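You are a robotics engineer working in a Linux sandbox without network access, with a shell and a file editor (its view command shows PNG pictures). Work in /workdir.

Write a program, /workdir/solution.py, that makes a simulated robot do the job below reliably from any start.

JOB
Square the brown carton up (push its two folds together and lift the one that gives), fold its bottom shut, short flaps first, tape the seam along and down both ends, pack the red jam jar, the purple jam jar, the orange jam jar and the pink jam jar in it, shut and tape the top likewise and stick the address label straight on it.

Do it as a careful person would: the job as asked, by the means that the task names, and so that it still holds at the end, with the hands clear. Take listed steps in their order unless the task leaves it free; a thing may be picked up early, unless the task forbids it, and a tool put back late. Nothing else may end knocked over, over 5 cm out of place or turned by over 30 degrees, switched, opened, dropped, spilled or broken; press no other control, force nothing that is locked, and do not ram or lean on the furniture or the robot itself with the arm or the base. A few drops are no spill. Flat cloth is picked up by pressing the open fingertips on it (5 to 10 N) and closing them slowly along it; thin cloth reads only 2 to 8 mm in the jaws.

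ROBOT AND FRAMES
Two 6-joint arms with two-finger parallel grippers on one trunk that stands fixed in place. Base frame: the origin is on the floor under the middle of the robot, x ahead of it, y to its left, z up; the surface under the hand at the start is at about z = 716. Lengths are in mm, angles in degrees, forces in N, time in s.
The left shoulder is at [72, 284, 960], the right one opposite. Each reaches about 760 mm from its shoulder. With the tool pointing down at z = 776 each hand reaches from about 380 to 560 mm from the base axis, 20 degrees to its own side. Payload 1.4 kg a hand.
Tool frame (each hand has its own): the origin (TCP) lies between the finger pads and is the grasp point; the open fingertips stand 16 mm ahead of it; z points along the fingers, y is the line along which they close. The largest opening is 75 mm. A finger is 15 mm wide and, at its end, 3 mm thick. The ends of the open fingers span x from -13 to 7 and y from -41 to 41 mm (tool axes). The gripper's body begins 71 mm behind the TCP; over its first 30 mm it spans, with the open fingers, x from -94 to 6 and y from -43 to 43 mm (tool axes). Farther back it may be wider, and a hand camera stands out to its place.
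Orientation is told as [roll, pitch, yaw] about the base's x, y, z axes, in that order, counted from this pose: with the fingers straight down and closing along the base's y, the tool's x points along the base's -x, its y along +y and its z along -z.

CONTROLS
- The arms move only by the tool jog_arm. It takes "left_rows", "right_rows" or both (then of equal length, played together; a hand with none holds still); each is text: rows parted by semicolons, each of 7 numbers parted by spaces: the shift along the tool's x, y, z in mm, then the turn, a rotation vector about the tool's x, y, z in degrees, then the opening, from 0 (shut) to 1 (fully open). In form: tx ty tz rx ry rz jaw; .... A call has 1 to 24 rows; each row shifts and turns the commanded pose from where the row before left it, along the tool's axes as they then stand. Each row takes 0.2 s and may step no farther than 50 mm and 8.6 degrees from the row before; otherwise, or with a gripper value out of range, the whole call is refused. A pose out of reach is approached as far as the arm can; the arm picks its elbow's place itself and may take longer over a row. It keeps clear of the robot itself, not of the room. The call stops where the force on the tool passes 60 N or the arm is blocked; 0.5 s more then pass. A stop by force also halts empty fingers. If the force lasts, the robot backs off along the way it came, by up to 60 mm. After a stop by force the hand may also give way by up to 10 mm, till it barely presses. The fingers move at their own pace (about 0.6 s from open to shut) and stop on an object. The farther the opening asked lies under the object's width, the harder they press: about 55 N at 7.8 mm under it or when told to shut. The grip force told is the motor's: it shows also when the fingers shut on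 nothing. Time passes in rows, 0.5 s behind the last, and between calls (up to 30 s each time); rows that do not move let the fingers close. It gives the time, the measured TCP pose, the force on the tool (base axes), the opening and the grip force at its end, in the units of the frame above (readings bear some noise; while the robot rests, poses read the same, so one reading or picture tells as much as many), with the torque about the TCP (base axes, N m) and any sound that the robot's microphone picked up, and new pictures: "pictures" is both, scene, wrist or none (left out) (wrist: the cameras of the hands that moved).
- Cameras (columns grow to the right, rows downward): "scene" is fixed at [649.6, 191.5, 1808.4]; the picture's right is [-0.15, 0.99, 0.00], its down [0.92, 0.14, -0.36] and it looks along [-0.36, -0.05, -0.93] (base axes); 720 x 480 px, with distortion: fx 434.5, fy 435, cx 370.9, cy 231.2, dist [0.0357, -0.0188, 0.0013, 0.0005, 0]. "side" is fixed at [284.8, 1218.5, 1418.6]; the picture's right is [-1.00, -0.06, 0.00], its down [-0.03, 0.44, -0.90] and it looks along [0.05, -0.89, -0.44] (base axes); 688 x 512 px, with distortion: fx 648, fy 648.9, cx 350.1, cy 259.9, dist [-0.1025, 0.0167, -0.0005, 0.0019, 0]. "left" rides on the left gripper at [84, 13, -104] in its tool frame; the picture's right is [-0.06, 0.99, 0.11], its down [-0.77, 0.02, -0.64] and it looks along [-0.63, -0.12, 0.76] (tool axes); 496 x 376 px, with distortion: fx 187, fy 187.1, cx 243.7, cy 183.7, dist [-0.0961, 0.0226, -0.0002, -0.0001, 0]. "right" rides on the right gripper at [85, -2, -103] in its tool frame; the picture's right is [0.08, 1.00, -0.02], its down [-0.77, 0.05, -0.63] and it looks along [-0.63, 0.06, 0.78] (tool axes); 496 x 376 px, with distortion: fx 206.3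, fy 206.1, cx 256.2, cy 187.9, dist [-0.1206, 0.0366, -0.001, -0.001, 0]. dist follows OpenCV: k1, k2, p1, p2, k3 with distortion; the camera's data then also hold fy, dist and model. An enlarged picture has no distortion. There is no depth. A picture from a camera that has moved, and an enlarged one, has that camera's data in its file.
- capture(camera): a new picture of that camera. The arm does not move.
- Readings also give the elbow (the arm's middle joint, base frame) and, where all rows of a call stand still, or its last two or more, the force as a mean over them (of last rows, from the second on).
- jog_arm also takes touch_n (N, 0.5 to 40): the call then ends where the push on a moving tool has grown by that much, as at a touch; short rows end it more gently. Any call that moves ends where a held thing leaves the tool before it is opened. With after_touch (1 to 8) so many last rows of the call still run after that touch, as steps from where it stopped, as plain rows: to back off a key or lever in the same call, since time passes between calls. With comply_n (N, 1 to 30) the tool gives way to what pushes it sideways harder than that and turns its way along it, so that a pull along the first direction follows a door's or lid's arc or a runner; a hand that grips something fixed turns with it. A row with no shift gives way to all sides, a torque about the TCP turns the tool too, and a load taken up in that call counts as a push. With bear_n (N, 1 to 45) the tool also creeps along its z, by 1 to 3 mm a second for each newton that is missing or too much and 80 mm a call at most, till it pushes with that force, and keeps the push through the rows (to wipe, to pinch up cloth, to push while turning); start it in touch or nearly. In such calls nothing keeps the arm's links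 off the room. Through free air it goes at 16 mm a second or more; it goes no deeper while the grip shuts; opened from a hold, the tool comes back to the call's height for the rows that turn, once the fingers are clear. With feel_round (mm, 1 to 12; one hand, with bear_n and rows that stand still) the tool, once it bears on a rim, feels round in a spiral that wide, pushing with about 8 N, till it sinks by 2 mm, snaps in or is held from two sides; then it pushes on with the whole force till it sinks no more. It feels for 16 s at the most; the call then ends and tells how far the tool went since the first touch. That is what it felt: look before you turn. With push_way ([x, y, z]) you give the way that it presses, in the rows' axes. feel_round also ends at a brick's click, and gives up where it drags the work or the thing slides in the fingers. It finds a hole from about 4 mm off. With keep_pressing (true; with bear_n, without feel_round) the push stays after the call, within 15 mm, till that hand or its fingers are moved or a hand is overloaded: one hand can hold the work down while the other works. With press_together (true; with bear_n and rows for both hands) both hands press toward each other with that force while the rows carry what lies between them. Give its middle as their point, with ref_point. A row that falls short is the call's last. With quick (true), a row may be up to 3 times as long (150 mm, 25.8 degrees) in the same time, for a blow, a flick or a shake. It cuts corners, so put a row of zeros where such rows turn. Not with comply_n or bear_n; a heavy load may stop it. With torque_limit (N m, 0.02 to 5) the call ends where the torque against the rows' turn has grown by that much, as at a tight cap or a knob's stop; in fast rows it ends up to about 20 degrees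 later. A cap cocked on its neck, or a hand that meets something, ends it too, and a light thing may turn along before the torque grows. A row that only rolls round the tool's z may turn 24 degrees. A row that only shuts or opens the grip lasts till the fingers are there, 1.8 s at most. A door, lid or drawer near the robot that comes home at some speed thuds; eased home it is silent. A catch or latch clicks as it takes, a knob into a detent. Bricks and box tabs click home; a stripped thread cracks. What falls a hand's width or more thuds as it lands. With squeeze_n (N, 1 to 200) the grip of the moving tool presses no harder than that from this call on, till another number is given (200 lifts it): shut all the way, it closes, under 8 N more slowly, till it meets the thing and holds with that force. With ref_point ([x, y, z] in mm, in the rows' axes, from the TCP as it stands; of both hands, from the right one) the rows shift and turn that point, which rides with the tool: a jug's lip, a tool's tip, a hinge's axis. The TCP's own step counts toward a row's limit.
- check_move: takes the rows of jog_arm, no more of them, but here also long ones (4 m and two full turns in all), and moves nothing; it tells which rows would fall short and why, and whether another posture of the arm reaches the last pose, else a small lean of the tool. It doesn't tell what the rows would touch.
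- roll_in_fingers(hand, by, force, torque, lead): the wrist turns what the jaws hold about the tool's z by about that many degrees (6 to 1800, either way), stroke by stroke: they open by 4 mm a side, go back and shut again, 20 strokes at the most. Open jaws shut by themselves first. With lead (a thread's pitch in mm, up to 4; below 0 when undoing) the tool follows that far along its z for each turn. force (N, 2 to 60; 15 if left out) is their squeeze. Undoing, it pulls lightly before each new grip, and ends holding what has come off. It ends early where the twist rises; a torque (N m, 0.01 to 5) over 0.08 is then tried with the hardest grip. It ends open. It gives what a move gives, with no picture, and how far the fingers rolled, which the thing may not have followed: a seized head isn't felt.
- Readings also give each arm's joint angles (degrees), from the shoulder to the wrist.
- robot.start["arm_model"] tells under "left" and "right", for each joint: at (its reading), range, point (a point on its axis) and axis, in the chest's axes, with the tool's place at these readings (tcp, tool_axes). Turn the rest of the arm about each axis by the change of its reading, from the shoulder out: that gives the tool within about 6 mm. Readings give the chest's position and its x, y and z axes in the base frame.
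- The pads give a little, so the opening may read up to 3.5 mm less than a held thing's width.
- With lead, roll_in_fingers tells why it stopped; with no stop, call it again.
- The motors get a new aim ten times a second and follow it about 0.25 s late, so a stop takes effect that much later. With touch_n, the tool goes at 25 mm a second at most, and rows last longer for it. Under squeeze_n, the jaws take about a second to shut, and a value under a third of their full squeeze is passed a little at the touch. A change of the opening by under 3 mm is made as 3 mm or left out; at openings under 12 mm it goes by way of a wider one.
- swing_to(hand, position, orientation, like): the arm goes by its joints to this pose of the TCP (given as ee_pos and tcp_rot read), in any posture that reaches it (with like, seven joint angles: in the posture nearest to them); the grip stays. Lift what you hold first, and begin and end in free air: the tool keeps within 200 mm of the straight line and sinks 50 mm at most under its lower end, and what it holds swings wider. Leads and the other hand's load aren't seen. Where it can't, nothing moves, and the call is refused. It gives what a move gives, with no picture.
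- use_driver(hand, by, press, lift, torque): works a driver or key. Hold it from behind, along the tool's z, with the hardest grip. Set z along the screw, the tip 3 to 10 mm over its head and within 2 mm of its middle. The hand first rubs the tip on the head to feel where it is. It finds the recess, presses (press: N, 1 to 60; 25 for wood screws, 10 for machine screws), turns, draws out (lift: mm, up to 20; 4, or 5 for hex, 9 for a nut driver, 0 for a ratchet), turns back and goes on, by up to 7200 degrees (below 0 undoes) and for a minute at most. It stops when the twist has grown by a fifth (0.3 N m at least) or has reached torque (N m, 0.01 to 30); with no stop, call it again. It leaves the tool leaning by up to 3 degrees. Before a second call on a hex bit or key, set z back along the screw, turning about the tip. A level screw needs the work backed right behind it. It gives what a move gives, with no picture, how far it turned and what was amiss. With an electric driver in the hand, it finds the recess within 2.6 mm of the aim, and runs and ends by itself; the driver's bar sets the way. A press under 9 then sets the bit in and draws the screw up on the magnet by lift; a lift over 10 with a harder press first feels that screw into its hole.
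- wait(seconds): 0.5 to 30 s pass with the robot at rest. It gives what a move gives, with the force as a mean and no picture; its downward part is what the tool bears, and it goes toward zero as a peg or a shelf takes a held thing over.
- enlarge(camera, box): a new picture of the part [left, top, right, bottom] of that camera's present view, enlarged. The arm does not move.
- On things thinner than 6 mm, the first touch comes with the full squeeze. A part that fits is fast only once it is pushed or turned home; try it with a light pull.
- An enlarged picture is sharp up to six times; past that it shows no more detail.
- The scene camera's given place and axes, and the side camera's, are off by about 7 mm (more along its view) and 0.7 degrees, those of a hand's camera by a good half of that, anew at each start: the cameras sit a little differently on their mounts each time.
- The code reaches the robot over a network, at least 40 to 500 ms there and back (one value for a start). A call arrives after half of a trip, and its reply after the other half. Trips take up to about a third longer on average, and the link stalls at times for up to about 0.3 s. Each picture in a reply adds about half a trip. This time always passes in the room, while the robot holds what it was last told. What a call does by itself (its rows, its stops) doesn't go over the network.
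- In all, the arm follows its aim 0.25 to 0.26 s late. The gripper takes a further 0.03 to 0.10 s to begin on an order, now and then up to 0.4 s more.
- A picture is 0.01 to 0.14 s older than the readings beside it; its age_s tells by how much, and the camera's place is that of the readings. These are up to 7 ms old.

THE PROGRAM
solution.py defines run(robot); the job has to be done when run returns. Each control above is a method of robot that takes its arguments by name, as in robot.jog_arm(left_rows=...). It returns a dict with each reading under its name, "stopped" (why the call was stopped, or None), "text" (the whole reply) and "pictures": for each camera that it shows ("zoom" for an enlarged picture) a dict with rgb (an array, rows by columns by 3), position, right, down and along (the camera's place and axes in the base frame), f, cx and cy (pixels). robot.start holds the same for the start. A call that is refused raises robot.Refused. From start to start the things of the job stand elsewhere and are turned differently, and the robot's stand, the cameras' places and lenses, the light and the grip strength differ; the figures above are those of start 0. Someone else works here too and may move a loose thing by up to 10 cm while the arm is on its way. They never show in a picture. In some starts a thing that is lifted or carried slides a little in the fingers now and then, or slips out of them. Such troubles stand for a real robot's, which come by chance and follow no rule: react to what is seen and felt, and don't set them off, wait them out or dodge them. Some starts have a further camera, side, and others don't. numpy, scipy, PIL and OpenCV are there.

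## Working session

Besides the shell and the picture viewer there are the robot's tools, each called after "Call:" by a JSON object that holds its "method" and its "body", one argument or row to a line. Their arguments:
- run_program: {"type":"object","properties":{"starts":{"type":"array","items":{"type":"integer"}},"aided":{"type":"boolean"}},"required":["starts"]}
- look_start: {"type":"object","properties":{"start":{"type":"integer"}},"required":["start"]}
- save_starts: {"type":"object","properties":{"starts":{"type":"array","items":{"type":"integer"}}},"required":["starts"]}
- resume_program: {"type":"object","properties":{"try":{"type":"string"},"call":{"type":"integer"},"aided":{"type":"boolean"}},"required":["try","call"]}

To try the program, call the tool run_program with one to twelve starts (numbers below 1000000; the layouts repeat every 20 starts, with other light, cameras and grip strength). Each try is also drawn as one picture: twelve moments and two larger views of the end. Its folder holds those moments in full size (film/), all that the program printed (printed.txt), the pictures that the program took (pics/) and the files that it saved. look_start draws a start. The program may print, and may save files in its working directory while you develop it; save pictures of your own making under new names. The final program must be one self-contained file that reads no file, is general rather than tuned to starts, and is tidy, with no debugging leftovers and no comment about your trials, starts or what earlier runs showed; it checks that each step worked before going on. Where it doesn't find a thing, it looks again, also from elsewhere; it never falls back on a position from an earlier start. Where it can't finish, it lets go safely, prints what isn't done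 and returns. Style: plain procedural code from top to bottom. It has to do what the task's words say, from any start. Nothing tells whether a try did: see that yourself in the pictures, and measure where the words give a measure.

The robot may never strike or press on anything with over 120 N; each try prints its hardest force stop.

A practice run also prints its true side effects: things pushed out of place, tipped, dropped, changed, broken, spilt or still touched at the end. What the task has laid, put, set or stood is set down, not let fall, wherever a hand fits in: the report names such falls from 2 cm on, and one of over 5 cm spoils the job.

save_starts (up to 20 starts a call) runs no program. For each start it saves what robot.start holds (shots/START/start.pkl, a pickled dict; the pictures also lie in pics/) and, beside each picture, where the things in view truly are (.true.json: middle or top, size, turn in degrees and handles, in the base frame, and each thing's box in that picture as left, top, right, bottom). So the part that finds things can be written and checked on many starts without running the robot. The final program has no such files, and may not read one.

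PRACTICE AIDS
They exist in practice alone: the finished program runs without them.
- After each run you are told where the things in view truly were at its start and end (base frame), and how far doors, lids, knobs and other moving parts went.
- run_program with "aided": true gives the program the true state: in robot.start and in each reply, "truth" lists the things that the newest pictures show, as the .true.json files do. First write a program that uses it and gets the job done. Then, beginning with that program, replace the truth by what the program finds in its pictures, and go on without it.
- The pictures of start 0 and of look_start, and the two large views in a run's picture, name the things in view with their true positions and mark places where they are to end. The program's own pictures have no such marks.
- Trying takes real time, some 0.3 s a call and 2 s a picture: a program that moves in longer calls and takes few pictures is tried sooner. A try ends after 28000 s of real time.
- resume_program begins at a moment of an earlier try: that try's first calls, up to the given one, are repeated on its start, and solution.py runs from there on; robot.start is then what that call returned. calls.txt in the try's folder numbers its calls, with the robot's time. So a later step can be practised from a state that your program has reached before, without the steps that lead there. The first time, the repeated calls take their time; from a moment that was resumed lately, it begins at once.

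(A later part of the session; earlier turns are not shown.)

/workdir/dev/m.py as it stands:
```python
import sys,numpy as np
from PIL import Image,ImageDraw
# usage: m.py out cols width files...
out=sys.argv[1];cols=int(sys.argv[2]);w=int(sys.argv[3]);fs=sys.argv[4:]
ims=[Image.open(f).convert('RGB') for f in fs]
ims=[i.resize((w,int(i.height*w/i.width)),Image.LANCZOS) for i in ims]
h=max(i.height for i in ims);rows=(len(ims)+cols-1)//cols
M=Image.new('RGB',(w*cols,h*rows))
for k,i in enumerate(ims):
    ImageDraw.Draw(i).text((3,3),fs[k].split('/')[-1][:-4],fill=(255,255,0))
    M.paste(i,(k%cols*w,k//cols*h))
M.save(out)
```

Call:
{"method": "run_program", "body": {
  "starts": [2],
  "aided": true
}}

```text
start 2: the program ran to its end; ended at 69 s after 38 calls; force stops 0; side effects: none; picture: runs/003_start2/film.png
truly, at the start (base frame, mm): jam jar middle [361.0, -297.0, 760.0], turned 146.0 degrees; brown carton inside top [461.0, 131.0, 797.0], turned -116.0 degrees; jam jar middle [409.0, -232.0, 760.0], turned 15.0 degrees; jam jar middle [455.0, -356.0, 760.0], turned -19.0 degrees; jam jar middle [480.0, -281.0, 760.0], turned 119.0 degrees; address label middle [549.0, 507.0, 793.0], turned -115.0 degrees; hand towel middle [296.0, -746.0, 879.0], its own corners [[135.0, -967.0, 879.0], [434.0, -975.0, 879.0], [450.0, -533.0, 879.0], [151.0, -525.0, 879.0]], 100% lying open; soap bar drawer middle [329.0, -684.0, 774.0], slid to 0.0 (shut 0.0, open 270.0); jar tray middle [424.0, -307.0, 724.0], turned 54.0 degrees; label feeder middle [572.0, 495.0, 756.0], turned -115.0 degrees; red tape gun middle [530.0, 320.0, 747.0], turned 0.0 degrees; brown carton left bottom flap middle [436.0, 171.0, 727.0], turned to 0.0 degrees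 (shut 90.0, open 0.0); brown carton front bottom flap middle [422.0, 150.0, 720.0], turned to 0.0 degrees (shut 90.0, open 0.0)
truly, at the end (base frame, mm): jam jar middle [361.0, -297.0, 760.0], turned 146.0 degrees; brown carton inside top [460.0, 130.0, 797.0], turned -115.0 degrees; jam jar middle [409.0, -232.0, 760.0], turned 15.0 degrees; jam jar middle [455.0, -356.0, 760.0], turned -19.0 degrees; jam jar middle [480.0, -281.0, 760.0], turned 119.0 degrees; address label middle [549.0, 507.0, 793.0], turned -115.0 degrees; brown carton right bottom flap middle [350.0, -11.0, 723.0], turned to 0.0 degrees (shut 90.0, open 0.0); brown carton back wall middle [435.0, -23.0, 729.0], turned to 178.0 degrees (shut 90.0, open 0.0); brown carton back bottom flap middle [357.0, 13.0, 729.0], turned to 0.0 degrees (shut 90.0, open 0.0); brown carton back top flap middle [513.0, -60.0, 729.0], turned to 0.0 degrees (shut 90.0, open 0.0); jar tray middle [424.0, -307.0, 724.0], turned 54.0 degrees; brown carton front bottom flap middle [420.0, 149.0, 720.0], turned to 0.0 degrees (shut 90.0, open 0.0); brown carton left wall middle [509.0, 135.0, 727.0], turned to 2.0 degrees (shut 90.0, open 0.0); brown carton left bottom flap middle [435.0, 170.0, 727.0], turned to 0.0 degrees (shut 90.0, open 0.0); brown carton front top flap middle [577.0, 76.0, 720.0], turned to 0.0 degrees (shut 90.0, open 0.0); brown carton left top flap middle [584.0, 100.0, 727.0], turned to 0.0 degrees (shut 90.0, open 0.0)
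truly, parts that move: soap bar drawer slides from 0 (shut) to 270 (open) mm: 0 at the start, 0 to 0 on the way, 0 at the end; brown carton left bottom flap turns from 90 (shut) to 0 (open) degrees: 0 at the start, 0 to 0 on the way, 0 at the end; brown carton front bottom flap turns from 90 (shut) to 0 (open) degrees: 0 at the start, 0 to 0 on the way, 0 at the end; brown carton right wall turns from 90 (shut) to 0 (open) degrees: 2 at the start, 2 to 2 on the way, 2 at the end; brown carton right bottom flap turns from 90 (shut) to 0 (open) degrees: -0 at the start, -0 to -0 on the way, 0 at the end; brown carton back wall turns from 90 (shut) to 0 (open) degrees: 178 at the start, 178 to 178 on the way, 178 at the end; brown carton back bottom flap turns from 90 (shut) to 0 (open) degrees: 0 at the start, 0 to 0 on the way, 0 at the end; brown carton back top flap turns from 90 (shut) to 0 (open) degrees: 0 at the start, 0 to 0 on the way, 0 at the end
turns', 'axis': [-0.42, -0.91, 0.0], 'pivot': [392.0, -3.0, 729.0], 'now': 0.0, 'shut_open': [90.0, 0.0]}, {'name': 'brown carton back top flap', 'centre': [513.0, -60.0, 729.0], 'handles': [[540.0, -73.0, 729.0]], 'moves': 'turns', 'axis': [0.42, 0.91, 0.0], 'pivot': [479.0, -44.0, 729.0], 'now': 0.0, 'shut_open': [90.0, 0.0]}, {'name': 'jar tray', 'centre': [424.0, -307.0, 724.0], 'size': [190.0, 190.0, 11.0], 'yaw': 54.0, 'tilt': 0, 'foot_top_z': [718.0, 730.0]}, {'name': 'brown carton front bottom flap', 'centre': [420.0, 149.0, 720.0], 'handles': [[407.0, 191.0, 720.0]], 'moves': 'turns', 'axis': [0.42, 0.91, 0.0], 'pivot': [455.0, 133.0, 720.0], 'now': 0.0, 'shut_open': [90.0, 0.0]}, {'name': 'brown carton left wall', 'centre': [509.0, 135.0, 727.0], 'moves': 'turns', 'axis': [-0.91, 0.42, 0.0], 'pivot': [477.0,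 67.0, 727.0], 'now': 2.0, 'shut_open': [90.0, 0.0]}, {'name': 'brown carton left bottom flap', 'centre': [435.0, 170.0, 727.0], 'handles': [[397.0, 161.0, 727.0]], 'moves': 'turns', 'axis': [-0.42, -0.91, 0.03], 'pivot': [469.0, 154.0, 727.0], 'now': 0.0, 'shut_open': [90.0, 0.0]}, {'name': 'brown carton front top flap', 'centre': [577.0, 76.0, 720.0], 'handles': [[604.0, 63.0, 720.0]], 'moves': 'turns', 'axis': [-0.42, -0.91, 0.0], 'pivot': [542.0, 92.0, 720.0], 'now': 0.0, 'shut_open': [90.0, 0.0]}], 'pictures': {}}
45.6 [370.0, -84.5, 831.5] [-1.0, 0.3, -0.2] [-0.1, -0.4, -0.9] 74.8 None 491.1
['jam jar', 'brown carton inside', 'jam jar', 'jam jar', 'jam jar', 'address label', 'brown carton right bottom flap', 'brown carton back wall', 'brown carton back bottom flap', 'brown carton back top flap', 'jar tray', 'brown carton front bottom flap', 'brown carton left wall', 'brown carton left bottom flap', 'brown carton front top flap', 'brown carton left top flap']
51.9 [370.0, -84.4, 831.3] [-1.0, 0.3, -0.2] [-0.7, -0.2, -0.5] 74.8 None 495.7
57.6 [370.0, -84.4, 831.3] [-1.0, 0.3, -0.2] [-0.3, -0.1, -0.6] 74.8 None 500.7
63.4 [370.0, -84.4, 831.3] [-1.0, 0.3, -0.2] [0.5, 0.3, -0.2] 74.8 None 505.4
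69.2 [370.0, -84.4, 831.3] [-1.0, 0.3, -0.2] [-0.1, -0.9, -0.8] 74.8 None 510.1
['jam jar', 'brown carton inside', 'jam jar', 'jam jar', 'jam jar', 'address label', 'brown carton right bottom flap', 'brown carton back wall', 'brown carton back bottom flap', 'brown carton back top flap', 'jar tray', 'brown carton front bottom flap', 'brown carton left wall', 'brown carton left bottom flap', 'brown carton front top flap', 'brown carton left top flap']
```

```bash
cd /workdir; cut -c1-420 runs/003_start2/printed.txt | head -58
```

```text
/workdir/runs/003_start2 ['.link', 'solution.py', 'printed.txt', 'pics']
0.0 [249.4, -482.4, 955.0] [-0.8, 0.0, -0.2] [0.1, -0.1, 0.8] 75.0 None 437.7
1.0 [249.3, -482.5, 955.0] [-0.8, 0.1, -0.2] [0.0, 0.2, -0.1] 75.0 None 438.6
2.2 [249.3, -482.5, 955.0] [-0.8, 0.1, -0.2] [-0.5, 0.4, -0.4] 75.0 None 439.6
3.4 [249.3, -482.5, 955.0] [-0.8, 0.1, -0.2] [-0.3, -0.2, -0.3] 75.0 None 440.5
clock: 3.4
left_ee_pos: [274.8, 446.9, 954.2]
left_tcp_rot: [0.6, 0.0, 0.2]
left_ft_force: [0.3, -0.2, -0.1]
left_mean force: [-0.08, 0.0, 0.01]
left_wrist_torque: [0.0, 0.01, 0.0]
left_finger_gap: 75.0
left_finger_force: 0.0
left_joint angles: [-29.3, 5.6, 0.0, 104.6, 69.5, 90.5, -29.1]
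left_elbow: [100.1, 321.8, 1222.9]
right_ee_pos: [249.3, -482.5, 955.0]
right_tcp_rot: [-0.8, 0.1, -0.2]
right_ft_force: [-0.3, -0.2, -0.3]
right_mean force: [-0.18, -0.21, -0.3]
right_wrist_torque: [0.04, -0.01, 0.01]
right_finger_gap: 75.0
right_finger_force: 0.0
right_joint angles: [-37.7, 5.1, 0.0, 105.0, 69.5, 90.7, -37.5]
right_elbow: [94.1, -326.9, 1222.9]
right joints allow a turn about the tool's z of: [170.0, -80.0]
chest position: [-0.1, 0.1, 960.1]
chest axes: [[1.0, 0.0, 0.0], [0.0, 1.0, 0.0], [0.0, 0.0, 1.0]]
dict_keys(['stopped', 'text', 'clock', 'left_ee_pos', 'left_tcp_rot', 'left_ft_force', 'left_mean force', 'left_wrist_torque', 'left_finger_gap', 'left_finger_force', 'left_joint angles', 'left_elbow', 'right_ee_pos', 'right_tcp_rot', 'right_ft_force', 'right_mean force', 'right_wrist_torque', 'right_finger_gap', 'right_finger_force', 'right_joint angles', 'right_elbow', "right joints allow a turn about the tool's z 
6.4 [367.9, -83.3, 952.5] [-0.2, 0.3, 0.0] [-5.4, -2.0, -3.0] 0.0 None 443.2
7.6 [367.4, -82.5, 952.3] [-0.2, 0.2, 0.1] [-1.3, -1.2, -0.8] 0.0 None 444.7
8.8 [367.4, -82.5, 952.3] [-0.2, 0.2, 0.1] [-1.5, -0.1, -0.5] 0.0 None 445.7
10.0 [367.4, -82.5, 952.3] [-0.2, 0.2, 0.1] [-1.6, -1.3, -0.3] 0.0 None 446.6
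11.2 [368.8, -80.8, 951.4] [-0.2, 0.3, 0.1] [-1.2, -1.6, -0.8] 0.0 None 447.6
12.3 [368.6, -78.9, 950.3] [-0.3, 0.3, 0.1] [-1.2, -1.7, -0.6] 0.0 None 448.6
13.5 [368.6, -76.5, 950.1] [-0.2, 0.2, 0.1] [-1.0, -0.2, -0.7] 0.0 None 450.0
14.7 [368.8, -74.9, 950.3] [-0.2, 0.2, 0.0] [-1.9, -0.5, -1.4] 0.0 None 451.0
15.9 [369.5, -75.3, 950.5] [-0.2, 0.1, -0.1] [0.8, -0.1, 0.3] 0.0 None 452.0
17.2 [369.4, -76.6, 949.6] [-0.3, 0.3, -0.1] [1.1, 0.4, 1.3] 0.0 None 453.1
18.3 [368.6, -78.0, 948.0] [-0.4, 0.5, -0.1] [1.9, 1.1, 0.8] 0.0 None 454.1
19.5 [368.6, -80.0, 947.6] [-0.5, 0.6, -0.1] [0.8, 0.1, 0.3] 0.0 None 455.4
22.2 [369.5, -83.6, 772.1] [-0.2, 0.0, 0.0] [1.3, 0.3, 1.3] 0.0 None 457.8
25.1 [370.0, -83.6, 742.9] [-0.2, 0.3, -0.1] [-0.4, 0.2, 0.8] 0.0 stopped in row 9 (right hand): the force on the tool changed by as much as was asked; the commanded pose now lies on the row's line, as far along as the tool got 461.9
clock: 25.1
left_ee_pos: [274.8, 446.9, 954.2]
left_tcp_rot: [0.6, 0.0, 0.2]
left_ft_force: [1.0, -0.4, 0.5]
left_wrist_torque: [0.02, -0.02, 0.0]
left_finger_gap: 75.0
left_finger_force: 0.0
left_joint angles: [-29.3, 5.6, 0.0, 104.6, 69.5, 90.5, -29.1]
left_elbow: [100.1, 321.8, 1222.9]
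right_ee_pos: [370.0, -83.6, 742.9]
right_tcp_rot: [-0.2, 0.3, -0.1]
right_ft_force: [-0.4, 0.2, 0.8]
right_wrist_torque: [0.01, -0.02, 0.03]
right_finger_gap: 0.0
right_finger_force: 35.0
right_joint angles: [31.4, 48.0, 0.0, 93.3, 39.1, 90.0, 31.5]
```

```bash
cd /workdir; cut -c1-520 runs/003_start2/printed.txt | sed -n 59,80p; python3 dev/m.py out/a.png 2 720 $(ls runs/003_start2/pics/*.png | grep -v 000_)
```

```text
right_elbow: [244.2, -186.9, 1137.1]
right joints allow a turn about the tool's z of: [80.0, -150.0]
chest position: [-0.1, 0.1, 960.1]
chest axes: [[1.0, 0.0, 0.0], [0.0, 1.0, 0.0], [0.0, 0.0, 1.0]]
stopped in row 9 (right hand): the force on the tool changed by as much as was asked; the commanded pose now lies on the row's line, as far along as the tool got
26.6 [370.5, -84.1, 742.6] [-0.4, 0.0, -0.1] [0.4, 0.3, 0.5] 0.0 None 464.0
27.8 [370.5, -84.1, 742.6] [-0.4, 0.0, -0.1] [0.4, -0.1, -0.1] 0.0 None 465.6
29.1 [370.5, -84.1, 742.6] [-0.4, 0.0, -0.1] [1.3, -0.1, 1.0] 0.0 None 467.3
30.3 [370.0, -83.7, 742.3] [-0.4, 0.0, 0.0] [-1.9, -1.3, 4.1] 0.0 None 468.9
31.5 [370.3, -84.1, 742.4] [-0.5, 0.1, -0.1] [-0.9, -1.5, 2.5] 0.0 None 471.2
32.8 [370.2, -83.9, 742.3] [-0.5, 0.1, 0.0] [-1.8, -0.4, 4.9] 0.0 None 472.9
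33.9 [370.2, -83.8, 742.2] [-0.5, 0.2, 0.0] [-2.7, -1.2, 6.7] 0.0 None 474.6
35.1 [370.5, -84.1, 742.5] [-0.5, 0.2, -0.1] [-1.6, -0.2, 4.2] 0.0 None 476.3
36.3 [370.1, -83.8, 742.4] [-0.5, 0.2, 0.0] [-3.7, -1.5, 4.7] 0.0 None 477.9
37.4 [370.3, -83.9, 742.6] [-0.5, 0.2, 0.0] [0.1, -0.9, 2.8] 0.0 None 480.0
38.6 [370.3, -83.9, 742.7] [-0.5, 0.2, 0.0] [0.0, 0.3, 1.1] 0.0 None 481.6
39.8 [369.9, -84.0, 743.1] [-0.6, 0.3, 0.0] [-0.2, 0.6, -0.7] 0.0 None 483.3
41.0 [369.4, -84.1, 745.6] [-0.6, 0.4, 0.0] [1.3, -0.6, -0.6] 0.0 None 485.1
42.1 [369.2, -84.7, 748.7] [-0.7, 0.5, -0.1] [0.5, 1.0, -0.2] 0.0 None 486.6
43.4 [368.9, -84.4, 751.2] [-0.7, 0.4, 0.0] [-0.1, 0.8, 0.1] 0.0 None 488.1
{'stopped': None, 'text': 'right hand would fall short: row 2 (row 2: joint 4 at its end (1 is at the shoulder); short by 171.0 mm and 0.0 degrees; no clear posture reaches the last pose from here)', 'right hand would fall short': 'row 2 (row 2: joint 4 at its end (1 is at the shoulder); short by 171.0 mm and 0.0 degrees; no clear posture reaches the last pose from here)', 'truth': [{'name': 'jam jar', 'centre': [361.0, -297.0, 760.0], 'size': [56.0, 56.0, 73.0], 'yaw': 146.0, 'tilt': 0, 'foot_top_z': [723.0, 796.0
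45.6 [370.0, -84.5, 831.5] [-1.0, 0.3, -0.2] [-0.1, -0.4, -0.9] 74.8 None 491.1
```

View /workdir/out/a.png

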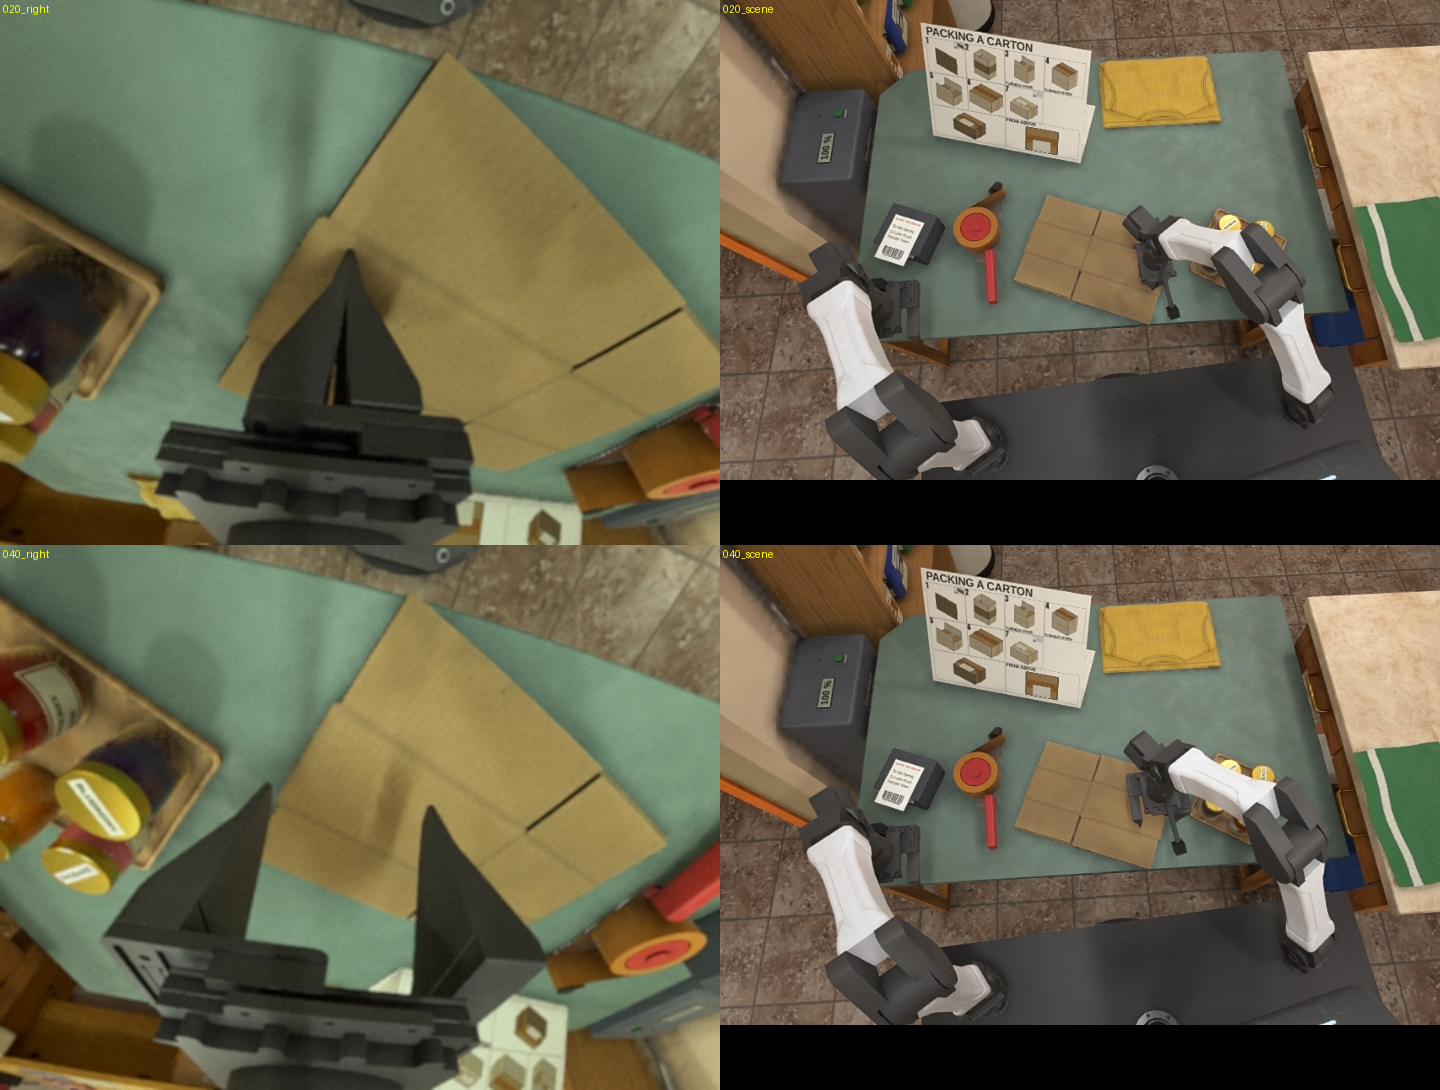

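```bash
cd /workdir; python3 - <<'E'
import pickle,numpy as np
from scipy.spatial.transform import Rotation as Ro
np.set_printoptions(precision=2,suppress=True,linewidth=150)
for s in (0,5,13):
  d=pickle.load(open(f'shots/{s}/start.pkl','rb'))
  for h in ('left','right'):
    m=d['arm_model'][h]
    q=np.array([0,0,0,90,90,90,0.])
    R=np.eye(3);t=np.zeros(3);out=[]
    for i in range(7):
        a=np.array(m['axis'][i]);p=np.array(m['point'][i])
        if i==2: continue
        out.append((R@p+t,R@a))
        r=Ro.from_rotvec(a/np.linalg.norm(a)*np.radians(q[i]-m['at'][i])).as_matrix()
        t=R@(p-r@p)+t;R=R@r
    print(s,h,d['chest position'],'tcp',R@np.array(m['tcp'])+t,(R@np.array(m['tool_axes']).T).ravel())
    if s==0:
        for o in out: print('   ',*o)
E
```

```text
0 left [0.1, 0.1, 959.9] tcp [280.98 300.11  83.65] [-1. -0. -0. -0.  1.  0.  0.  0. -1.]
    [ 60.  300.  -40.9] [ 0.  0. -1.]
    [ 79.96 299.97  -0.  ] [-0.  1.  0.]
    [ 80.04 300.02 263.98] [-0.  1. -0.]
    [325.03 299.98 323.99] [-0.  1. -0.]
    [364.52 300.06 249.97] [ 1.  0. -0.]
    [325.08 300.04 214.68] [ 0. -0.  1.]
0 right [0.1, 0.1, 959.9] tcp [ 281.03 -299.97   83.68] [-1. -0. -0. -0.  1. -0.  0.  0. -1.]
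    [  60.  -300.   -40.9] [0. 0. 1.]
    [  80.03 -299.97    0.  ] [0. 1. 0.]
    [  80.04 -299.96  263.95] [0. 1. 0.]
    [ 324.96 -299.97  323.97] [0. 1. 0.]
    [ 364.48 -299.97  250.  ] [-1.  0.  0.]
    [ 324.95 -300.    214.67] [-0. -0. -1.]
5 left [-0.2, 0.0, 960.0] tcp [281.02 299.98  83.7 ] [-1. -0.  0. -0.  1. -0.  0. -0. -1.]
5 right [-0.2, 0.0, 960.0] tcp [ 281.06 -299.99   83.74] [-1. -0. -0. -0.  1.  0. -0.  0. -1.]
13 left [-0.1, -0.2, 960.1] tcp [281.02 299.98  83.67] [-1.  0.  0.  0.  1. -0. -0. -0. -1.]
13 right [-0.1, -0.2, 960.1] tcp [ 280.99 -300.     83.7 ] [-1.  0. -0.  0.  1. -0.  0. -0. -1.]
```

```bash
cd /workdir; cat > dev/lib.py <<'E'
import math
import numpy as np
import cv2
from scipy.spatial.transform import Rotation

HANDS = ("left", "right")
UP = np.array([0.0, 0.0, 1.0])
DOWN_POSE = np.diag([-1.0, 1.0, -1.0])
BASE = {"left": np.array([60.0, 300.0, 960.0]), "right": np.array([60.0, -300.0, 960.0])}
LIMITS = np.array([[-140, 140], [-88, 118], [16, 175], [-88, 88], [2, 178], [-118, 118]], float)
S = {}          # what is known of the robot and the work


def vec(*a):
    return np.array(a, float)


def unit(v):
    v = np.asarray(v, float)
    return v / np.linalg.norm(v)


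def sin(a):
    return math.sin(math.radians(a))


def cos(a):
    return math.cos(math.radians(a))


def atan(y, x):
    return math.degrees(math.atan2(y, x))


def wrap(a, period=360.0):
    return (a + period / 2) % period - period / 2


def turn(axis, angle):
    return Rotation.from_rotvec(unit(axis) * math.radians(angle)).as_matrix()


def rotvec(R):
    return np.degrees(Rotation.from_matrix(R).as_rotvec())


def from_rotvec(v):
    return Rotation.from_rotvec(np.radians(v)).as_matrix()


def axes(z, x=None, y=None):
    """Tool axes with the fingers along z and the tool's x (or y) nearest to the given way."""
    z = unit(z)
    if x is None:
        x = np.cross(y, z)
    x = unit(x - z * np.dot(x, z))
    return np.column_stack([x, np.cross(z, x), z])


def joints(hand, p, R):
    """Joint angles for a tool pose, and the smallest margin (degrees) to their limits."""
    w = p - 166.3 * R[:, 2] - 44.0 * R[:, 0] - BASE[hand]
    q1 = atan(w[1], w[0])
    A = turn(UP, -q1) @ R
    z = A[:, 2]
    pitch = atan(-z[0], -z[2])
    side = -math.degrees(math.asin(np.clip(z[1], -1, 1)))
    B = (turn((0, 1, 0), pitch) @ turn((-1, 0, 0), side) @ DOWN_POSE).T @ A
    r = math.hypot(w[0], w[1]) - 20 + 74 * sin(pitch)
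    h = w[2] + 74 * cos(pitch)
    d = math.hypot(r, h)
    bend = math.degrees(math.acos(np.clip((d * d - 264 ** 2 - 252.24 ** 2) / (2 * 264 * 252.24), -1, 1)))
    q2 = atan(r, h) - atan(252.24 * sin(bend), 264 + 252.24 * cos(bend))
    q3 = bend + 13.76
    q = vec(q1, q2, q3, 180 + pitch - q2 - q3, 90 + side, atan(B[1, 0], B[0, 0]))
    margin = min((q - LIMITS[:, 0]).min(), (LIMITS[:, 1] - q).min())
    return q, margin - max(0.0, d - 516)


def forward(hand, q):
    pitch = q[1] + q[2] + q[3] - 180
    fore = q[1] + q[2] - 13.76
    r = 20 + 264 * sin(q[1]) + 252.24 * sin(fore) - 74 * sin(pitch)
    h = 264 * cos(q[1]) + 252.24 * cos(fore) - 74 * cos(pitch)
    R = turn(UP, q[0]) @ turn((0, 1, 0), pitch) @ turn((-1, 0, 0), q[4] - 90) @ DOWN_POSE @ turn(UP, q[5])
    return BASE[hand] + vec(r * cos(q[0]), r * sin(q[0]), h) + 166.3 * R[:, 2] + 44 * R[:, 0], R


def pose(hand):
    r = S["reading"]
    return vec(*r[hand + "_ee_pos"]), Rotation.from_euler("xyz", r[hand + "_tcp_rot"], degrees=True).as_matrix() @ DOWN_POSE


def force(hand):
    return vec(*S["reading"][hand + "_ft_force"])


def gap(hand):
    return S["reading"][hand + "_finger_gap"]


def play(robot, tracks, **options):
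    """Sends poses (one a row and hand) in calls of 24 rows. Tells why it stopped, or None."""
    n = max(len(t) for t in tracks.values())
    calls = -(-n // 24)
    size = -(-n // calls)
    for first in range(0, n, size):
        rows, sent = {}, {}
        for hand, track in tracks.items():
            p, R, _ = S["aim"][hand]
            sent[hand] = [S["aim"][hand]]
            text = []
            for i in range(first, min(n, first + size)):
                goal, G, jaw = track[min(i, len(track) - 1)]
                step = np.round(np.r_[R.T @ (goal - p), rotvec(R.T @ G)], 3)
                p, R = p + R @ step[:3], R @ from_rotvec(step[3:])
                sent[hand].append((p, R, jaw))
                text.append(" ".join("%.3f" % v for v in (*step, jaw)))
            rows[hand + "_rows"] = ";".join(text)
        S["reading"] = reply = robot.jog_arm(**rows, **options)
        stop = reply["stopped"]
        for hand, poses in sent.items():
            S["aim"][hand] = poses[-1]
            if stop:
                words = stop.replace(":", " ").split()
                row = int(words[words.index("row") + 1]) if "row" in words and words[words.index("row") + 1].isdigit() else len(poses) - 1
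                (a, A, _), (b, B, jaw) = poses[row - 1], poses[row]
                t = float(np.dot(pose(hand)[0] - a, b - a) / max(np.dot(b - a, b - a), 1e-6))
                S["aim"][hand] = (a + t * (b - a), A @ from_rotvec(np.clip(t, 0, 1) * rotvec(A.T @ B)), jaw)
        after_call(reply)  #DEV
        if stop:
            return stop
    return None


def move(robot, left=None, right=None, step=25.0, degrees=8.0, **options):
    """Moves the hands together through waypoints (position, axes, opening); None keeps a part."""
    ways = {h: w if isinstance(w, list) else [w] for h, w in zip(HANDS, (left, right)) if w is not None}
    tracks = {h: [] for h in ways}
    last = {h: S["aim"][h] for h in ways}
    for i in range(max(len(w) for w in ways.values())):
        goals = {}
        for h, w in ways.items():
            way = (*w[min(i, len(w) - 1)], None, None)
            goals[h] = tuple(old if new is None else new for old, new in zip(last[h], way))
        n = max(1, *(math.ceil(max(np.linalg.norm(g[0] - last[h][0]) / step,
                                   np.linalg.norm(rotvec(last[h][1].T @ g[1])) / degrees) - 1e-6) for h, g in goals.items()))
        for h, (p, R, jaw) in goals.items():
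            a, A, _ = last[h]
            spin = rotvec(A.T @ R)
            tracks[h] += [(a + (p - a) * k / n, A @ from_rotvec(spin * k / n), jaw) for k in range(1, n + 1)]
        last = goals
    check_tracks(tracks)  #DEV
    return play(robot, tracks, **options)


def swing(robot, left=None, right=None, step=45.0, **options):
    """Takes the hands through free air to a pose each, evenly in their joints and never sinking under both ends."""
    goals = {h: tuple(o if n is None else n for o, n in zip(S["aim"][h], (*g, None, None)))
             for h, g in zip(HANDS, (left, right)) if g is not None}
    ends = {h: (joints(h, *S["aim"][h][:2])[0], joints(h, *g[:2])[0]) for h, g in goals.items()}
    for n in range(2, 200):
        tracks, fine = {}, True
        for h, (a, b) in ends.items():
            track = [S["aim"][h]]
            for k in range(1, n + 1):
                p, R = forward(h, a + (b - a) * k / n) if k < n else goals[h][:2]
                p = vec(p[0], p[1], max(p[2], min(track[0][0][2], goals[h][0][2])))
                fine &= np.linalg.norm(p - track[-1][0]) <= step and np.linalg.norm(rotvec(track[-1][1].T @ R)) <= 8.4
                track.append((p, R, goals[h][2]))
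            tracks[h] = track[1:]
        if fine:
            break
    check_tracks(tracks)  #DEV
    return play(robot, tracks, **options)


def grip(robot, left=None, right=None, **options):
    tracks = {h: [(*S["aim"][h][:2], j)] for h, j in zip(HANDS, (left, right)) if j is not None}
    return play(robot, tracks, **options)


def project(cam, points):
    """Pixels of base-frame points in a picture."""
    d = np.atleast_2d(points) - cam["position"]
    x, y = d @ cam["right"] / (d @ cam["along"]), d @ cam["down"] / (d @ cam["along"])
    if "dist" in cam:
        k1, k2, p1, p2, k3 = cam["dist"]
        r = x * x + y * y
        g = 1 + r * (k1 + r * (k2 + r * k3))
        x, y = x * g + 2 * p1 * x * y + p2 * (r + 2 * x * x), y * g + p1 * (r + 2 * y * y) + 2 * p2 * x * y
    return np.column_stack([cam["cx"] + cam["f"] * x, cam["cy"] + cam.get("fy", cam["f"]) * y])
E
cat > dev/devlib.py <<'E'

import pickle, os, json, time
from PIL import Image
DEV = {"n": 0, "t0": time.time(), "T": {}}
np.set_printoptions(precision=1, suppress=True, linewidth=200)


class Counting:
    def __init__(self, robot):
        self._r = robot
        self.start = robot.start
        self.Refused = robot.Refused

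    def __getattr__(self, name):
        f = getattr(self._r, name)

        def g(**k):
            save_state()
            r = f(**k)
            DEV["n"] += 1
            if "truth" in r:
                DEV["truth"] = r["truth"]
                with open("truth.jsonl", "a") as fh:
                    fh.write(json.dumps({"n": DEV["n"], "truth": r["truth"], "r": {a: b for a, b in r.items() if a.startswith(("left_", "right_", "clock"))}}) + "\n")
            for line in r["text"].split("\n"):
                if name in ("jog_arm", "wait") and not line.startswith(("left_", "right_", "clock", "chest", "left joints", "right joints")):
                    print("   [%d] %s" % (DEV["n"], line[:130]))
            return r
        return g


def save_state():
    os.makedirs("state", exist_ok=True)
    pickle.dump(S, open("state/%d.pkl" % DEV["n"], "wb"))


def after_call(reply):
    reply.pop("pictures", None)
    save_state()


def begin(robot, resume=None):
    robot = Counting(robot)
    if resume:
        S.update(pickle.load(open("/workdir/runs/%s/state/%d.pkl" % resume, "rb")))
        DEV["n"] = resume[1]
    else:
        S["reading"] = {k: v for k, v in robot.start.items() if k != "pictures"}
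        S["aim"] = {h: (*pose(h), 1.0) for h in HANDS}
        S["cams"] = {c: {k: v for k, v in p.items() if k != "rgb"} for c, p in robot.start["pictures"].items()}
    DEV["truth"] = robot.start.get("truth", [])
    return robot


def check_tracks(tracks):
    for h, t in tracks.items():
        m = [joints(h, p, R) for p, R, _ in t]
        i = int(np.argmin([x[1] for x in m]))
        if m[i][1] < 0:
            print("   !! LIMIT call", DEV["n"] + 1, h, i, "/", len(t), t[i][0], m[i][0], round(m[i][1], 1))


def truth(name):
    for t in DEV["truth"]:
        if t["name"] == name:
            return t


def show(tag=""):
    ang = " ".join("%s=%d" % ("".join(w[0] for w in t["name"].split()[2:]), t["now"]) for t in sorted(DEV["truth"], key=lambda t: t["name"].split()[::-1]) if t["name"].startswith("brown") and "now" in t)
    c = truth("brown carton")
    print("[%d %.0fs/%.0fs] %s |" % (DEV["n"], S["reading"]["clock"], time.time() - DEV["t0"], tag), ang, "" if not c else "C%s y%d t%d" % ([int(v) for v in c["centre"]], c["yaw"], c["tilt"]),
          *["%s e%s F%s g%.0f" % (h[0].upper(), np.round(pose(h)[0] - S["aim"][h][0]).astype(int), np.round(force(h)).astype(int), gap(h)) for h in HANDS], flush=True)


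def snap(robot, tag, cam="side", at=None, size=250):
    if at is None:
        p = robot.capture(camera=cam)["pictures"][cam]
    else:
        c = S["cams"][cam]
        u, v = project(c, at)[0]
        w = size * c["f"] / np.dot(at - c["position"], c["along"])
        W, H = (720, 480) if cam == "scene" else (688, 512)
        p = robot.enlarge(camera=cam, box=[int(max(0, u - w)), int(max(0, v - w * H / W)), int(min(W, u + w)), int(min(H, v + w * H / W))])["pictures"]["zoom"]
    os.makedirs("my", exist_ok=True)
    name = "my/%03d_%s_%s" % (DEV["n"], tag, cam)
    Image.fromarray(p["rgb"]).save(name + ".png")
    pickle.dump({k: v for k, v in p.items() if k != "rgb"}, open(name + ".pkl", "wb"))
    return p

E
cat > mk <<'E'
#!/bin/bash
cd /workdir; cat dev/lib.py dev/devlib.py "$@" > solution.py; python3 -m py_compile solution.py
E
chmod +x mk
cat > dev/e1.py <<'E'
def run(robot):
    robot=begin(robot)
    for h in HANDS: print(joints(h,*pose(h)), S['reading'][h+'_joint angles'], forward(h,joints(h,*pose(h))[0])[0]-pose(h)[0])
    zt=724
    c=vec(413,-35,zt); u=vec(cos(-88),sin(-88),0); v=np.cross(UP,u)
    # look at the gun
    g=vec(424,184,753)
    swing(robot,left=(vec(540,230,860),axes((0.4,-0.1,-1),x=(-1,0,0)),1.0),right=(vec(330,-330,900),DOWN_POSE,0.0))
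    snap(robot,'gun','left')
    snap(robot,'gun','side',g,170)
    snap(robot,'gun','side',g+vec(110,0,0),60)
    RL=axes(-UP*cos(35)+u*sin(35),x=-v)
    RR=axes(-UP*cos(25)-u*sin(25),x=-v)
    def tip(p,R): return p-R@vec(-3,0,16)
    pl=c-u*112; pr=c+u*262
    swing(robot,left=(tip(pl+UP*100,RL),RL,0.0),right=(tip(pr+UP*100,RR),RR,0.0))
    move(robot,left=(tip(pl+UP*20,RL),),right=(tip(pr+UP*20,RR),))
    show('above')
    move(robot,left=(tip(pl-UP*20,RL),),step=4,touch_n=4); print(pose('left')[0]+pose('left')[1]@vec(-3,0,16))
    move(robot,right=(tip(pr-UP*20,RR),),step=4,touch_n=4); print(pose('right')[0]+pose('right')[1]@vec(-3,0,16))
    show('down')
    snap(robot,'down','side',c+u*75,300)
    snap(robot,'down','right')
    snap(robot,'down','scene',c+u*75,300)
    move(robot,left=(S['aim']['left'][0]+u*10,),right=(S['aim']['right'][0]-u*25+UP*1,),step=5)
    show('pushed')
    hinge=c+u*99
    for a0 in range(0,120,20):
        move(robot,right=[(tip(hinge+135*(u*cos(a)+UP*sin(a)),RR),) for a in range(a0+5,a0+21,5)],step=8)
        show('arc %d'%(a0+20))
    snap(robot,'up','side',c+u*75,300)
    snap(robot,'up','scene',c+u*75,300)
    move(robot,right=(S['aim']['right'][0]+u*150+UP*40,))
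    show('released')
    robot.wait(seconds=3); show('later')
    snap(robot,'rel','side',c+u*75,300)
E
./mk dev/e1.py
```

```text
(no output)
```

Call:
{"method": "run_program", "body": {
  "starts": [17],
  "aided": true
}}

```text
start 17: the program ran to its end; ended at 31 s after 23 calls; force stops 0; side effects: none; picture: runs/004_start17/film.png
truly, at the start (base frame, mm): brown carton middle [413.0, -35.0, 726.0], turned -88.0 degrees; jam jar middle [502.0, -402.0, 765.0], turned 76.0 degrees; brown carton inside top [371.0, -36.0, 803.0], turned -88.0 degrees; jam jar middle [464.0, -479.0, 765.0], turned 95.0 degrees; jam jar middle [534.0, -497.0, 765.0], turned -80.0 degrees; jam jar middle [436.0, -386.0, 765.0], turned 14.0 degrees; address label middle [367.0, 360.0, 799.0], turned -115.0 degrees; label feeder middle [390.0, 349.0, 762.0], turned -115.0 degrees; hand towel middle [302.0, -889.0, 885.0], its own corners [[166.0, -1126.0, 885.0], [464.0, -1102.0, 885.0], [433.0, -661.0, 885.0], [135.0, -684.0, 885.0]], 100% lying open; soap bar drawer middle [328.0, -824.0, 780.0], slid to 0.0 (shut 0.0, open 270.0); red tape gun middle [424.0, 184.0, 753.0], turned 2.0 degrees; jar tray middle [482.0, -443.0, 730.0], turned -171.0 degrees; brown carton left bottom flap middle [330.0, -13.0, 732.0], turned to 0.0 degrees (shut 90.0, open 0.0)
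truly, at the end (base frame, mm): brown carton middle [414.0, -32.0, 726.0], turned -89.0 degrees; jam jar middle [502.0, -402.0, 765.0], turned 76.0 degrees; brown carton inside top [372.0, -33.0, 803.0], turned -89.0 degrees; jam jar middle [463.0, -479.0, 765.0], turned 95.0 degrees; jam jar middle [534.0, -497.0, 765.0], turned -80.0 degrees; jam jar middle [435.0, -382.0, 765.0], turned 11.0 degrees; address label middle [367.0, 360.0, 799.0], turned -115.0 degrees; brown carton left wall middle [413.0, -7.0, 732.0], turned to 2.0 degrees (shut 90.0, open 0.0); red tape gun middle [424.0, 184.0, 753.0], turned 2.0 degrees; brown carton left bottom flap middle [331.0, -9.0, 732.0], turned to 0.0 degrees (shut 90.0, open 0.0); brown carton left top flap middle [496.0, -5.0, 732.0], turned to 0.0 degrees (shut 90.0, open 0.0); brown carton front bottom flap middle [328.0, -34.0, 726.0], turned to 0.0 degrees (shut 90.0, open 0.0); brown carton front top flap middle [500.0, -30.0, 726.0], turned to 0.0 degrees (shut 90.0, open 0.0); brown carton back wall middle [417.0, -182.0, 735.0], turned to 178.0 degrees (shut 90.0, open 0.0); brown carton right bottom flap middle [336.0, -209.0, 729.0], turned to -0.0 degrees (shut 90.0, open 0.0); brown carton back bottom flap middle [331.0, -184.0, 735.0], turned to 0.0 degrees (shut 90.0, open 0.0)
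truly, parts that move: soap bar drawer slides from 0 (shut) to 270 (open) mm: 0 at the start, 0 to 0 on the way, 0 at the end; brown carton left bottom flap turns from 90 (shut) to 0 (open) degrees: 0 at the start, 0 to 0 on the way, 0 at the end; brown carton right bottom flap turns from 90 (shut) to 0 (open) degrees: -0 at the start, -0 to -0 on the way, -0 at the end; brown carton back bottom flap turns from 90 (shut) to 0 (open) degrees: 0 at the start, 0 to 0 on the way, 0 at the end; brown carton right wall turns from 90 (shut) to 0 (open) degrees: 2 at the start, 2 to 2 on the way, 2 at the end; brown carton back wall turns from 90 (shut) to 0 (open) degrees: 178 at the start, 178 to 178 on the way, 178 at the end; brown carton left top flap turns from 90 (shut) to 0 (open) degrees: 0 at the start, 0 to 0 on the way, 0 at the end; brown carton back top flap turns from 90 (shut) to 0 (open) degrees: 0 at the start, 0 to 0 on the way, 0 at the end
(array([ 13.2,   6.8, 102.1,  71.4,  89.4,  13.2]), np.float64(16.63882665470524)) [-13.2, 6.8, 0.0, 102.1, 71.3, 90.6, -13.2] [ 0.  0. -0.]
(array([-57.3,  22.1,  82.7,  74.8,  90.5, -57.2]), np.float64(13.15920906631898)) [-57.3, 22.1, 0.0, 82.6, 74.9, 90.5, -57.2] [-0. -0. -0.]
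[6 6s/9s] above | bbf=0 lbf=0 rbf=0 btf=0 ltf=0 bw=178 lw=2 rw=2 C[413, -35, 726] y-88 t0 L e[1 0 2] F[-2  1  0] g0 R e[1 0 2] F[-3  0  1] g0
   [7] stopped in row 5 (left hand): the force on the tool changed by as much as was asked; the commanded pose now lies on the row's line
[412.1  76.1 738.3]
   [8] stopped in row 5 (right hand): the force on the tool changed by as much as was asked; the commanded pose now lies on the row's lin
[ 423.5 -298.1  740.5]
[8 9s/14s] down | bbf=0 lbf=0 rbf=0 btf=0 ltf=0 bw=178 lw=2 rw=2 C[413, -35, 726] y-88 t0 L e[1 0 1] F[0 0 0] g0 R e[ 1 -1  0] F[ 2 -2  1] g0
[12 12s/20s] pushed | bbf=0 lbf=0 rbf=0 ltf=0 rtf=0 bw=178 lw=2 rw=2 C[414, -33, 727] y-89 t1 L e[1 0 3] F[0 0 0] g0 R e[ 0 -3 -2] F[1 0 0] g0
[13 14s/23s] arc 20 | bbf=0 lbf=0 rbf=0 ltf=0 rtf=0 bw=178 lw=2 rw=2 C[414, -32, 726] y-89 t0 L e[1 0 3] F[0 0 1] g0 R e[ 0 -3 -5] F[ 0  0 -1] g0
[14 16s/25s] arc 40 | bbf=0 lbf=0 rbf=0 ltf=0 rtf=0 bw=178 lw=2 rw=2 C[414, -32, 726] y-89 t0 L e[1 0 3] F[0 0 0] g0 R e[-1 -3 -5] F[ 3 -1 -1] g0
[15 18s/27s] arc 60 | bbf=0 fbf=0 lbf=0 rbf=0 ltf=0 bw=178 lw=2 rw=2 C[414, -32, 726] y-89 t0 L e[1 0 3] F[0 1 0] g0 R e[-1 -1 -3] F[-3  1  0] g0
[16 20s/29s] arc 80 | bbf=0 fbf=0 lbf=0 ftf=0 ltf=0 bw=178 lw=2 rw=2 C[414, -32, 726] y-89 t0 L e[1 0 3] F[0 0 0] g0 R e[-1 -2 -5] F[0 0 0] g0
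[17 23s/31s] arc 100 | bbf=0 fbf=0 lbf=0 ftf=0 ltf=0 bw=178 lw=2 rw=2 C[414, -32, 726] y-89 t0 L e[1 0 3] F[1 0 1] g0 R e[-2 -1 -3] F[-4 -2  0] g0
[18 25s/33s] arc 120 | bbf=0 fbf=0 lbf=0 ftf=0 ltf=0 bw=178 lw=2 rw=2 C[414, -32, 726] y-89 t0 L e[1 0 3] F[0 1 0] g0 R e[ 1 -1 -2] F[-2 -3  0] g0
[21 28s/38s] released | fbf=0 lbf=0 rbf=0 ftf=0 ltf=0 bw=178 lw=2 rw=2 C[414, -32, 726] y-89 t0 L e[1 0 3] F[0 1 1] g0 R e[-2 -1 -5] F[2 2 0] g0
[22 28s/40s] later | fbf=0 lbf=0 rbf=0 ftf=0 ltf=0 bw=178 lw=2 rw=2 C[414, -32, 726] y-89 t0 L e[1 0 3] F[0 1 1] g0 R e[-2 -1 -5] F[2 2 0] g0
```

```bash
cd /workdir; cat > v <<'E'
#!/bin/bash
# v cols width [pattern] : montage of newest run's own pictures
cd /workdir; r=${RUN:-$(ls -d runs/* | tail -1)}; python3 dev/m.py out/a.png $1 $2 $(ls $r/my/*.png | grep -E "${3:-.}")
E
chmod +x v; ./v 2 720 'gun|down'
```

```text
(no output)
```

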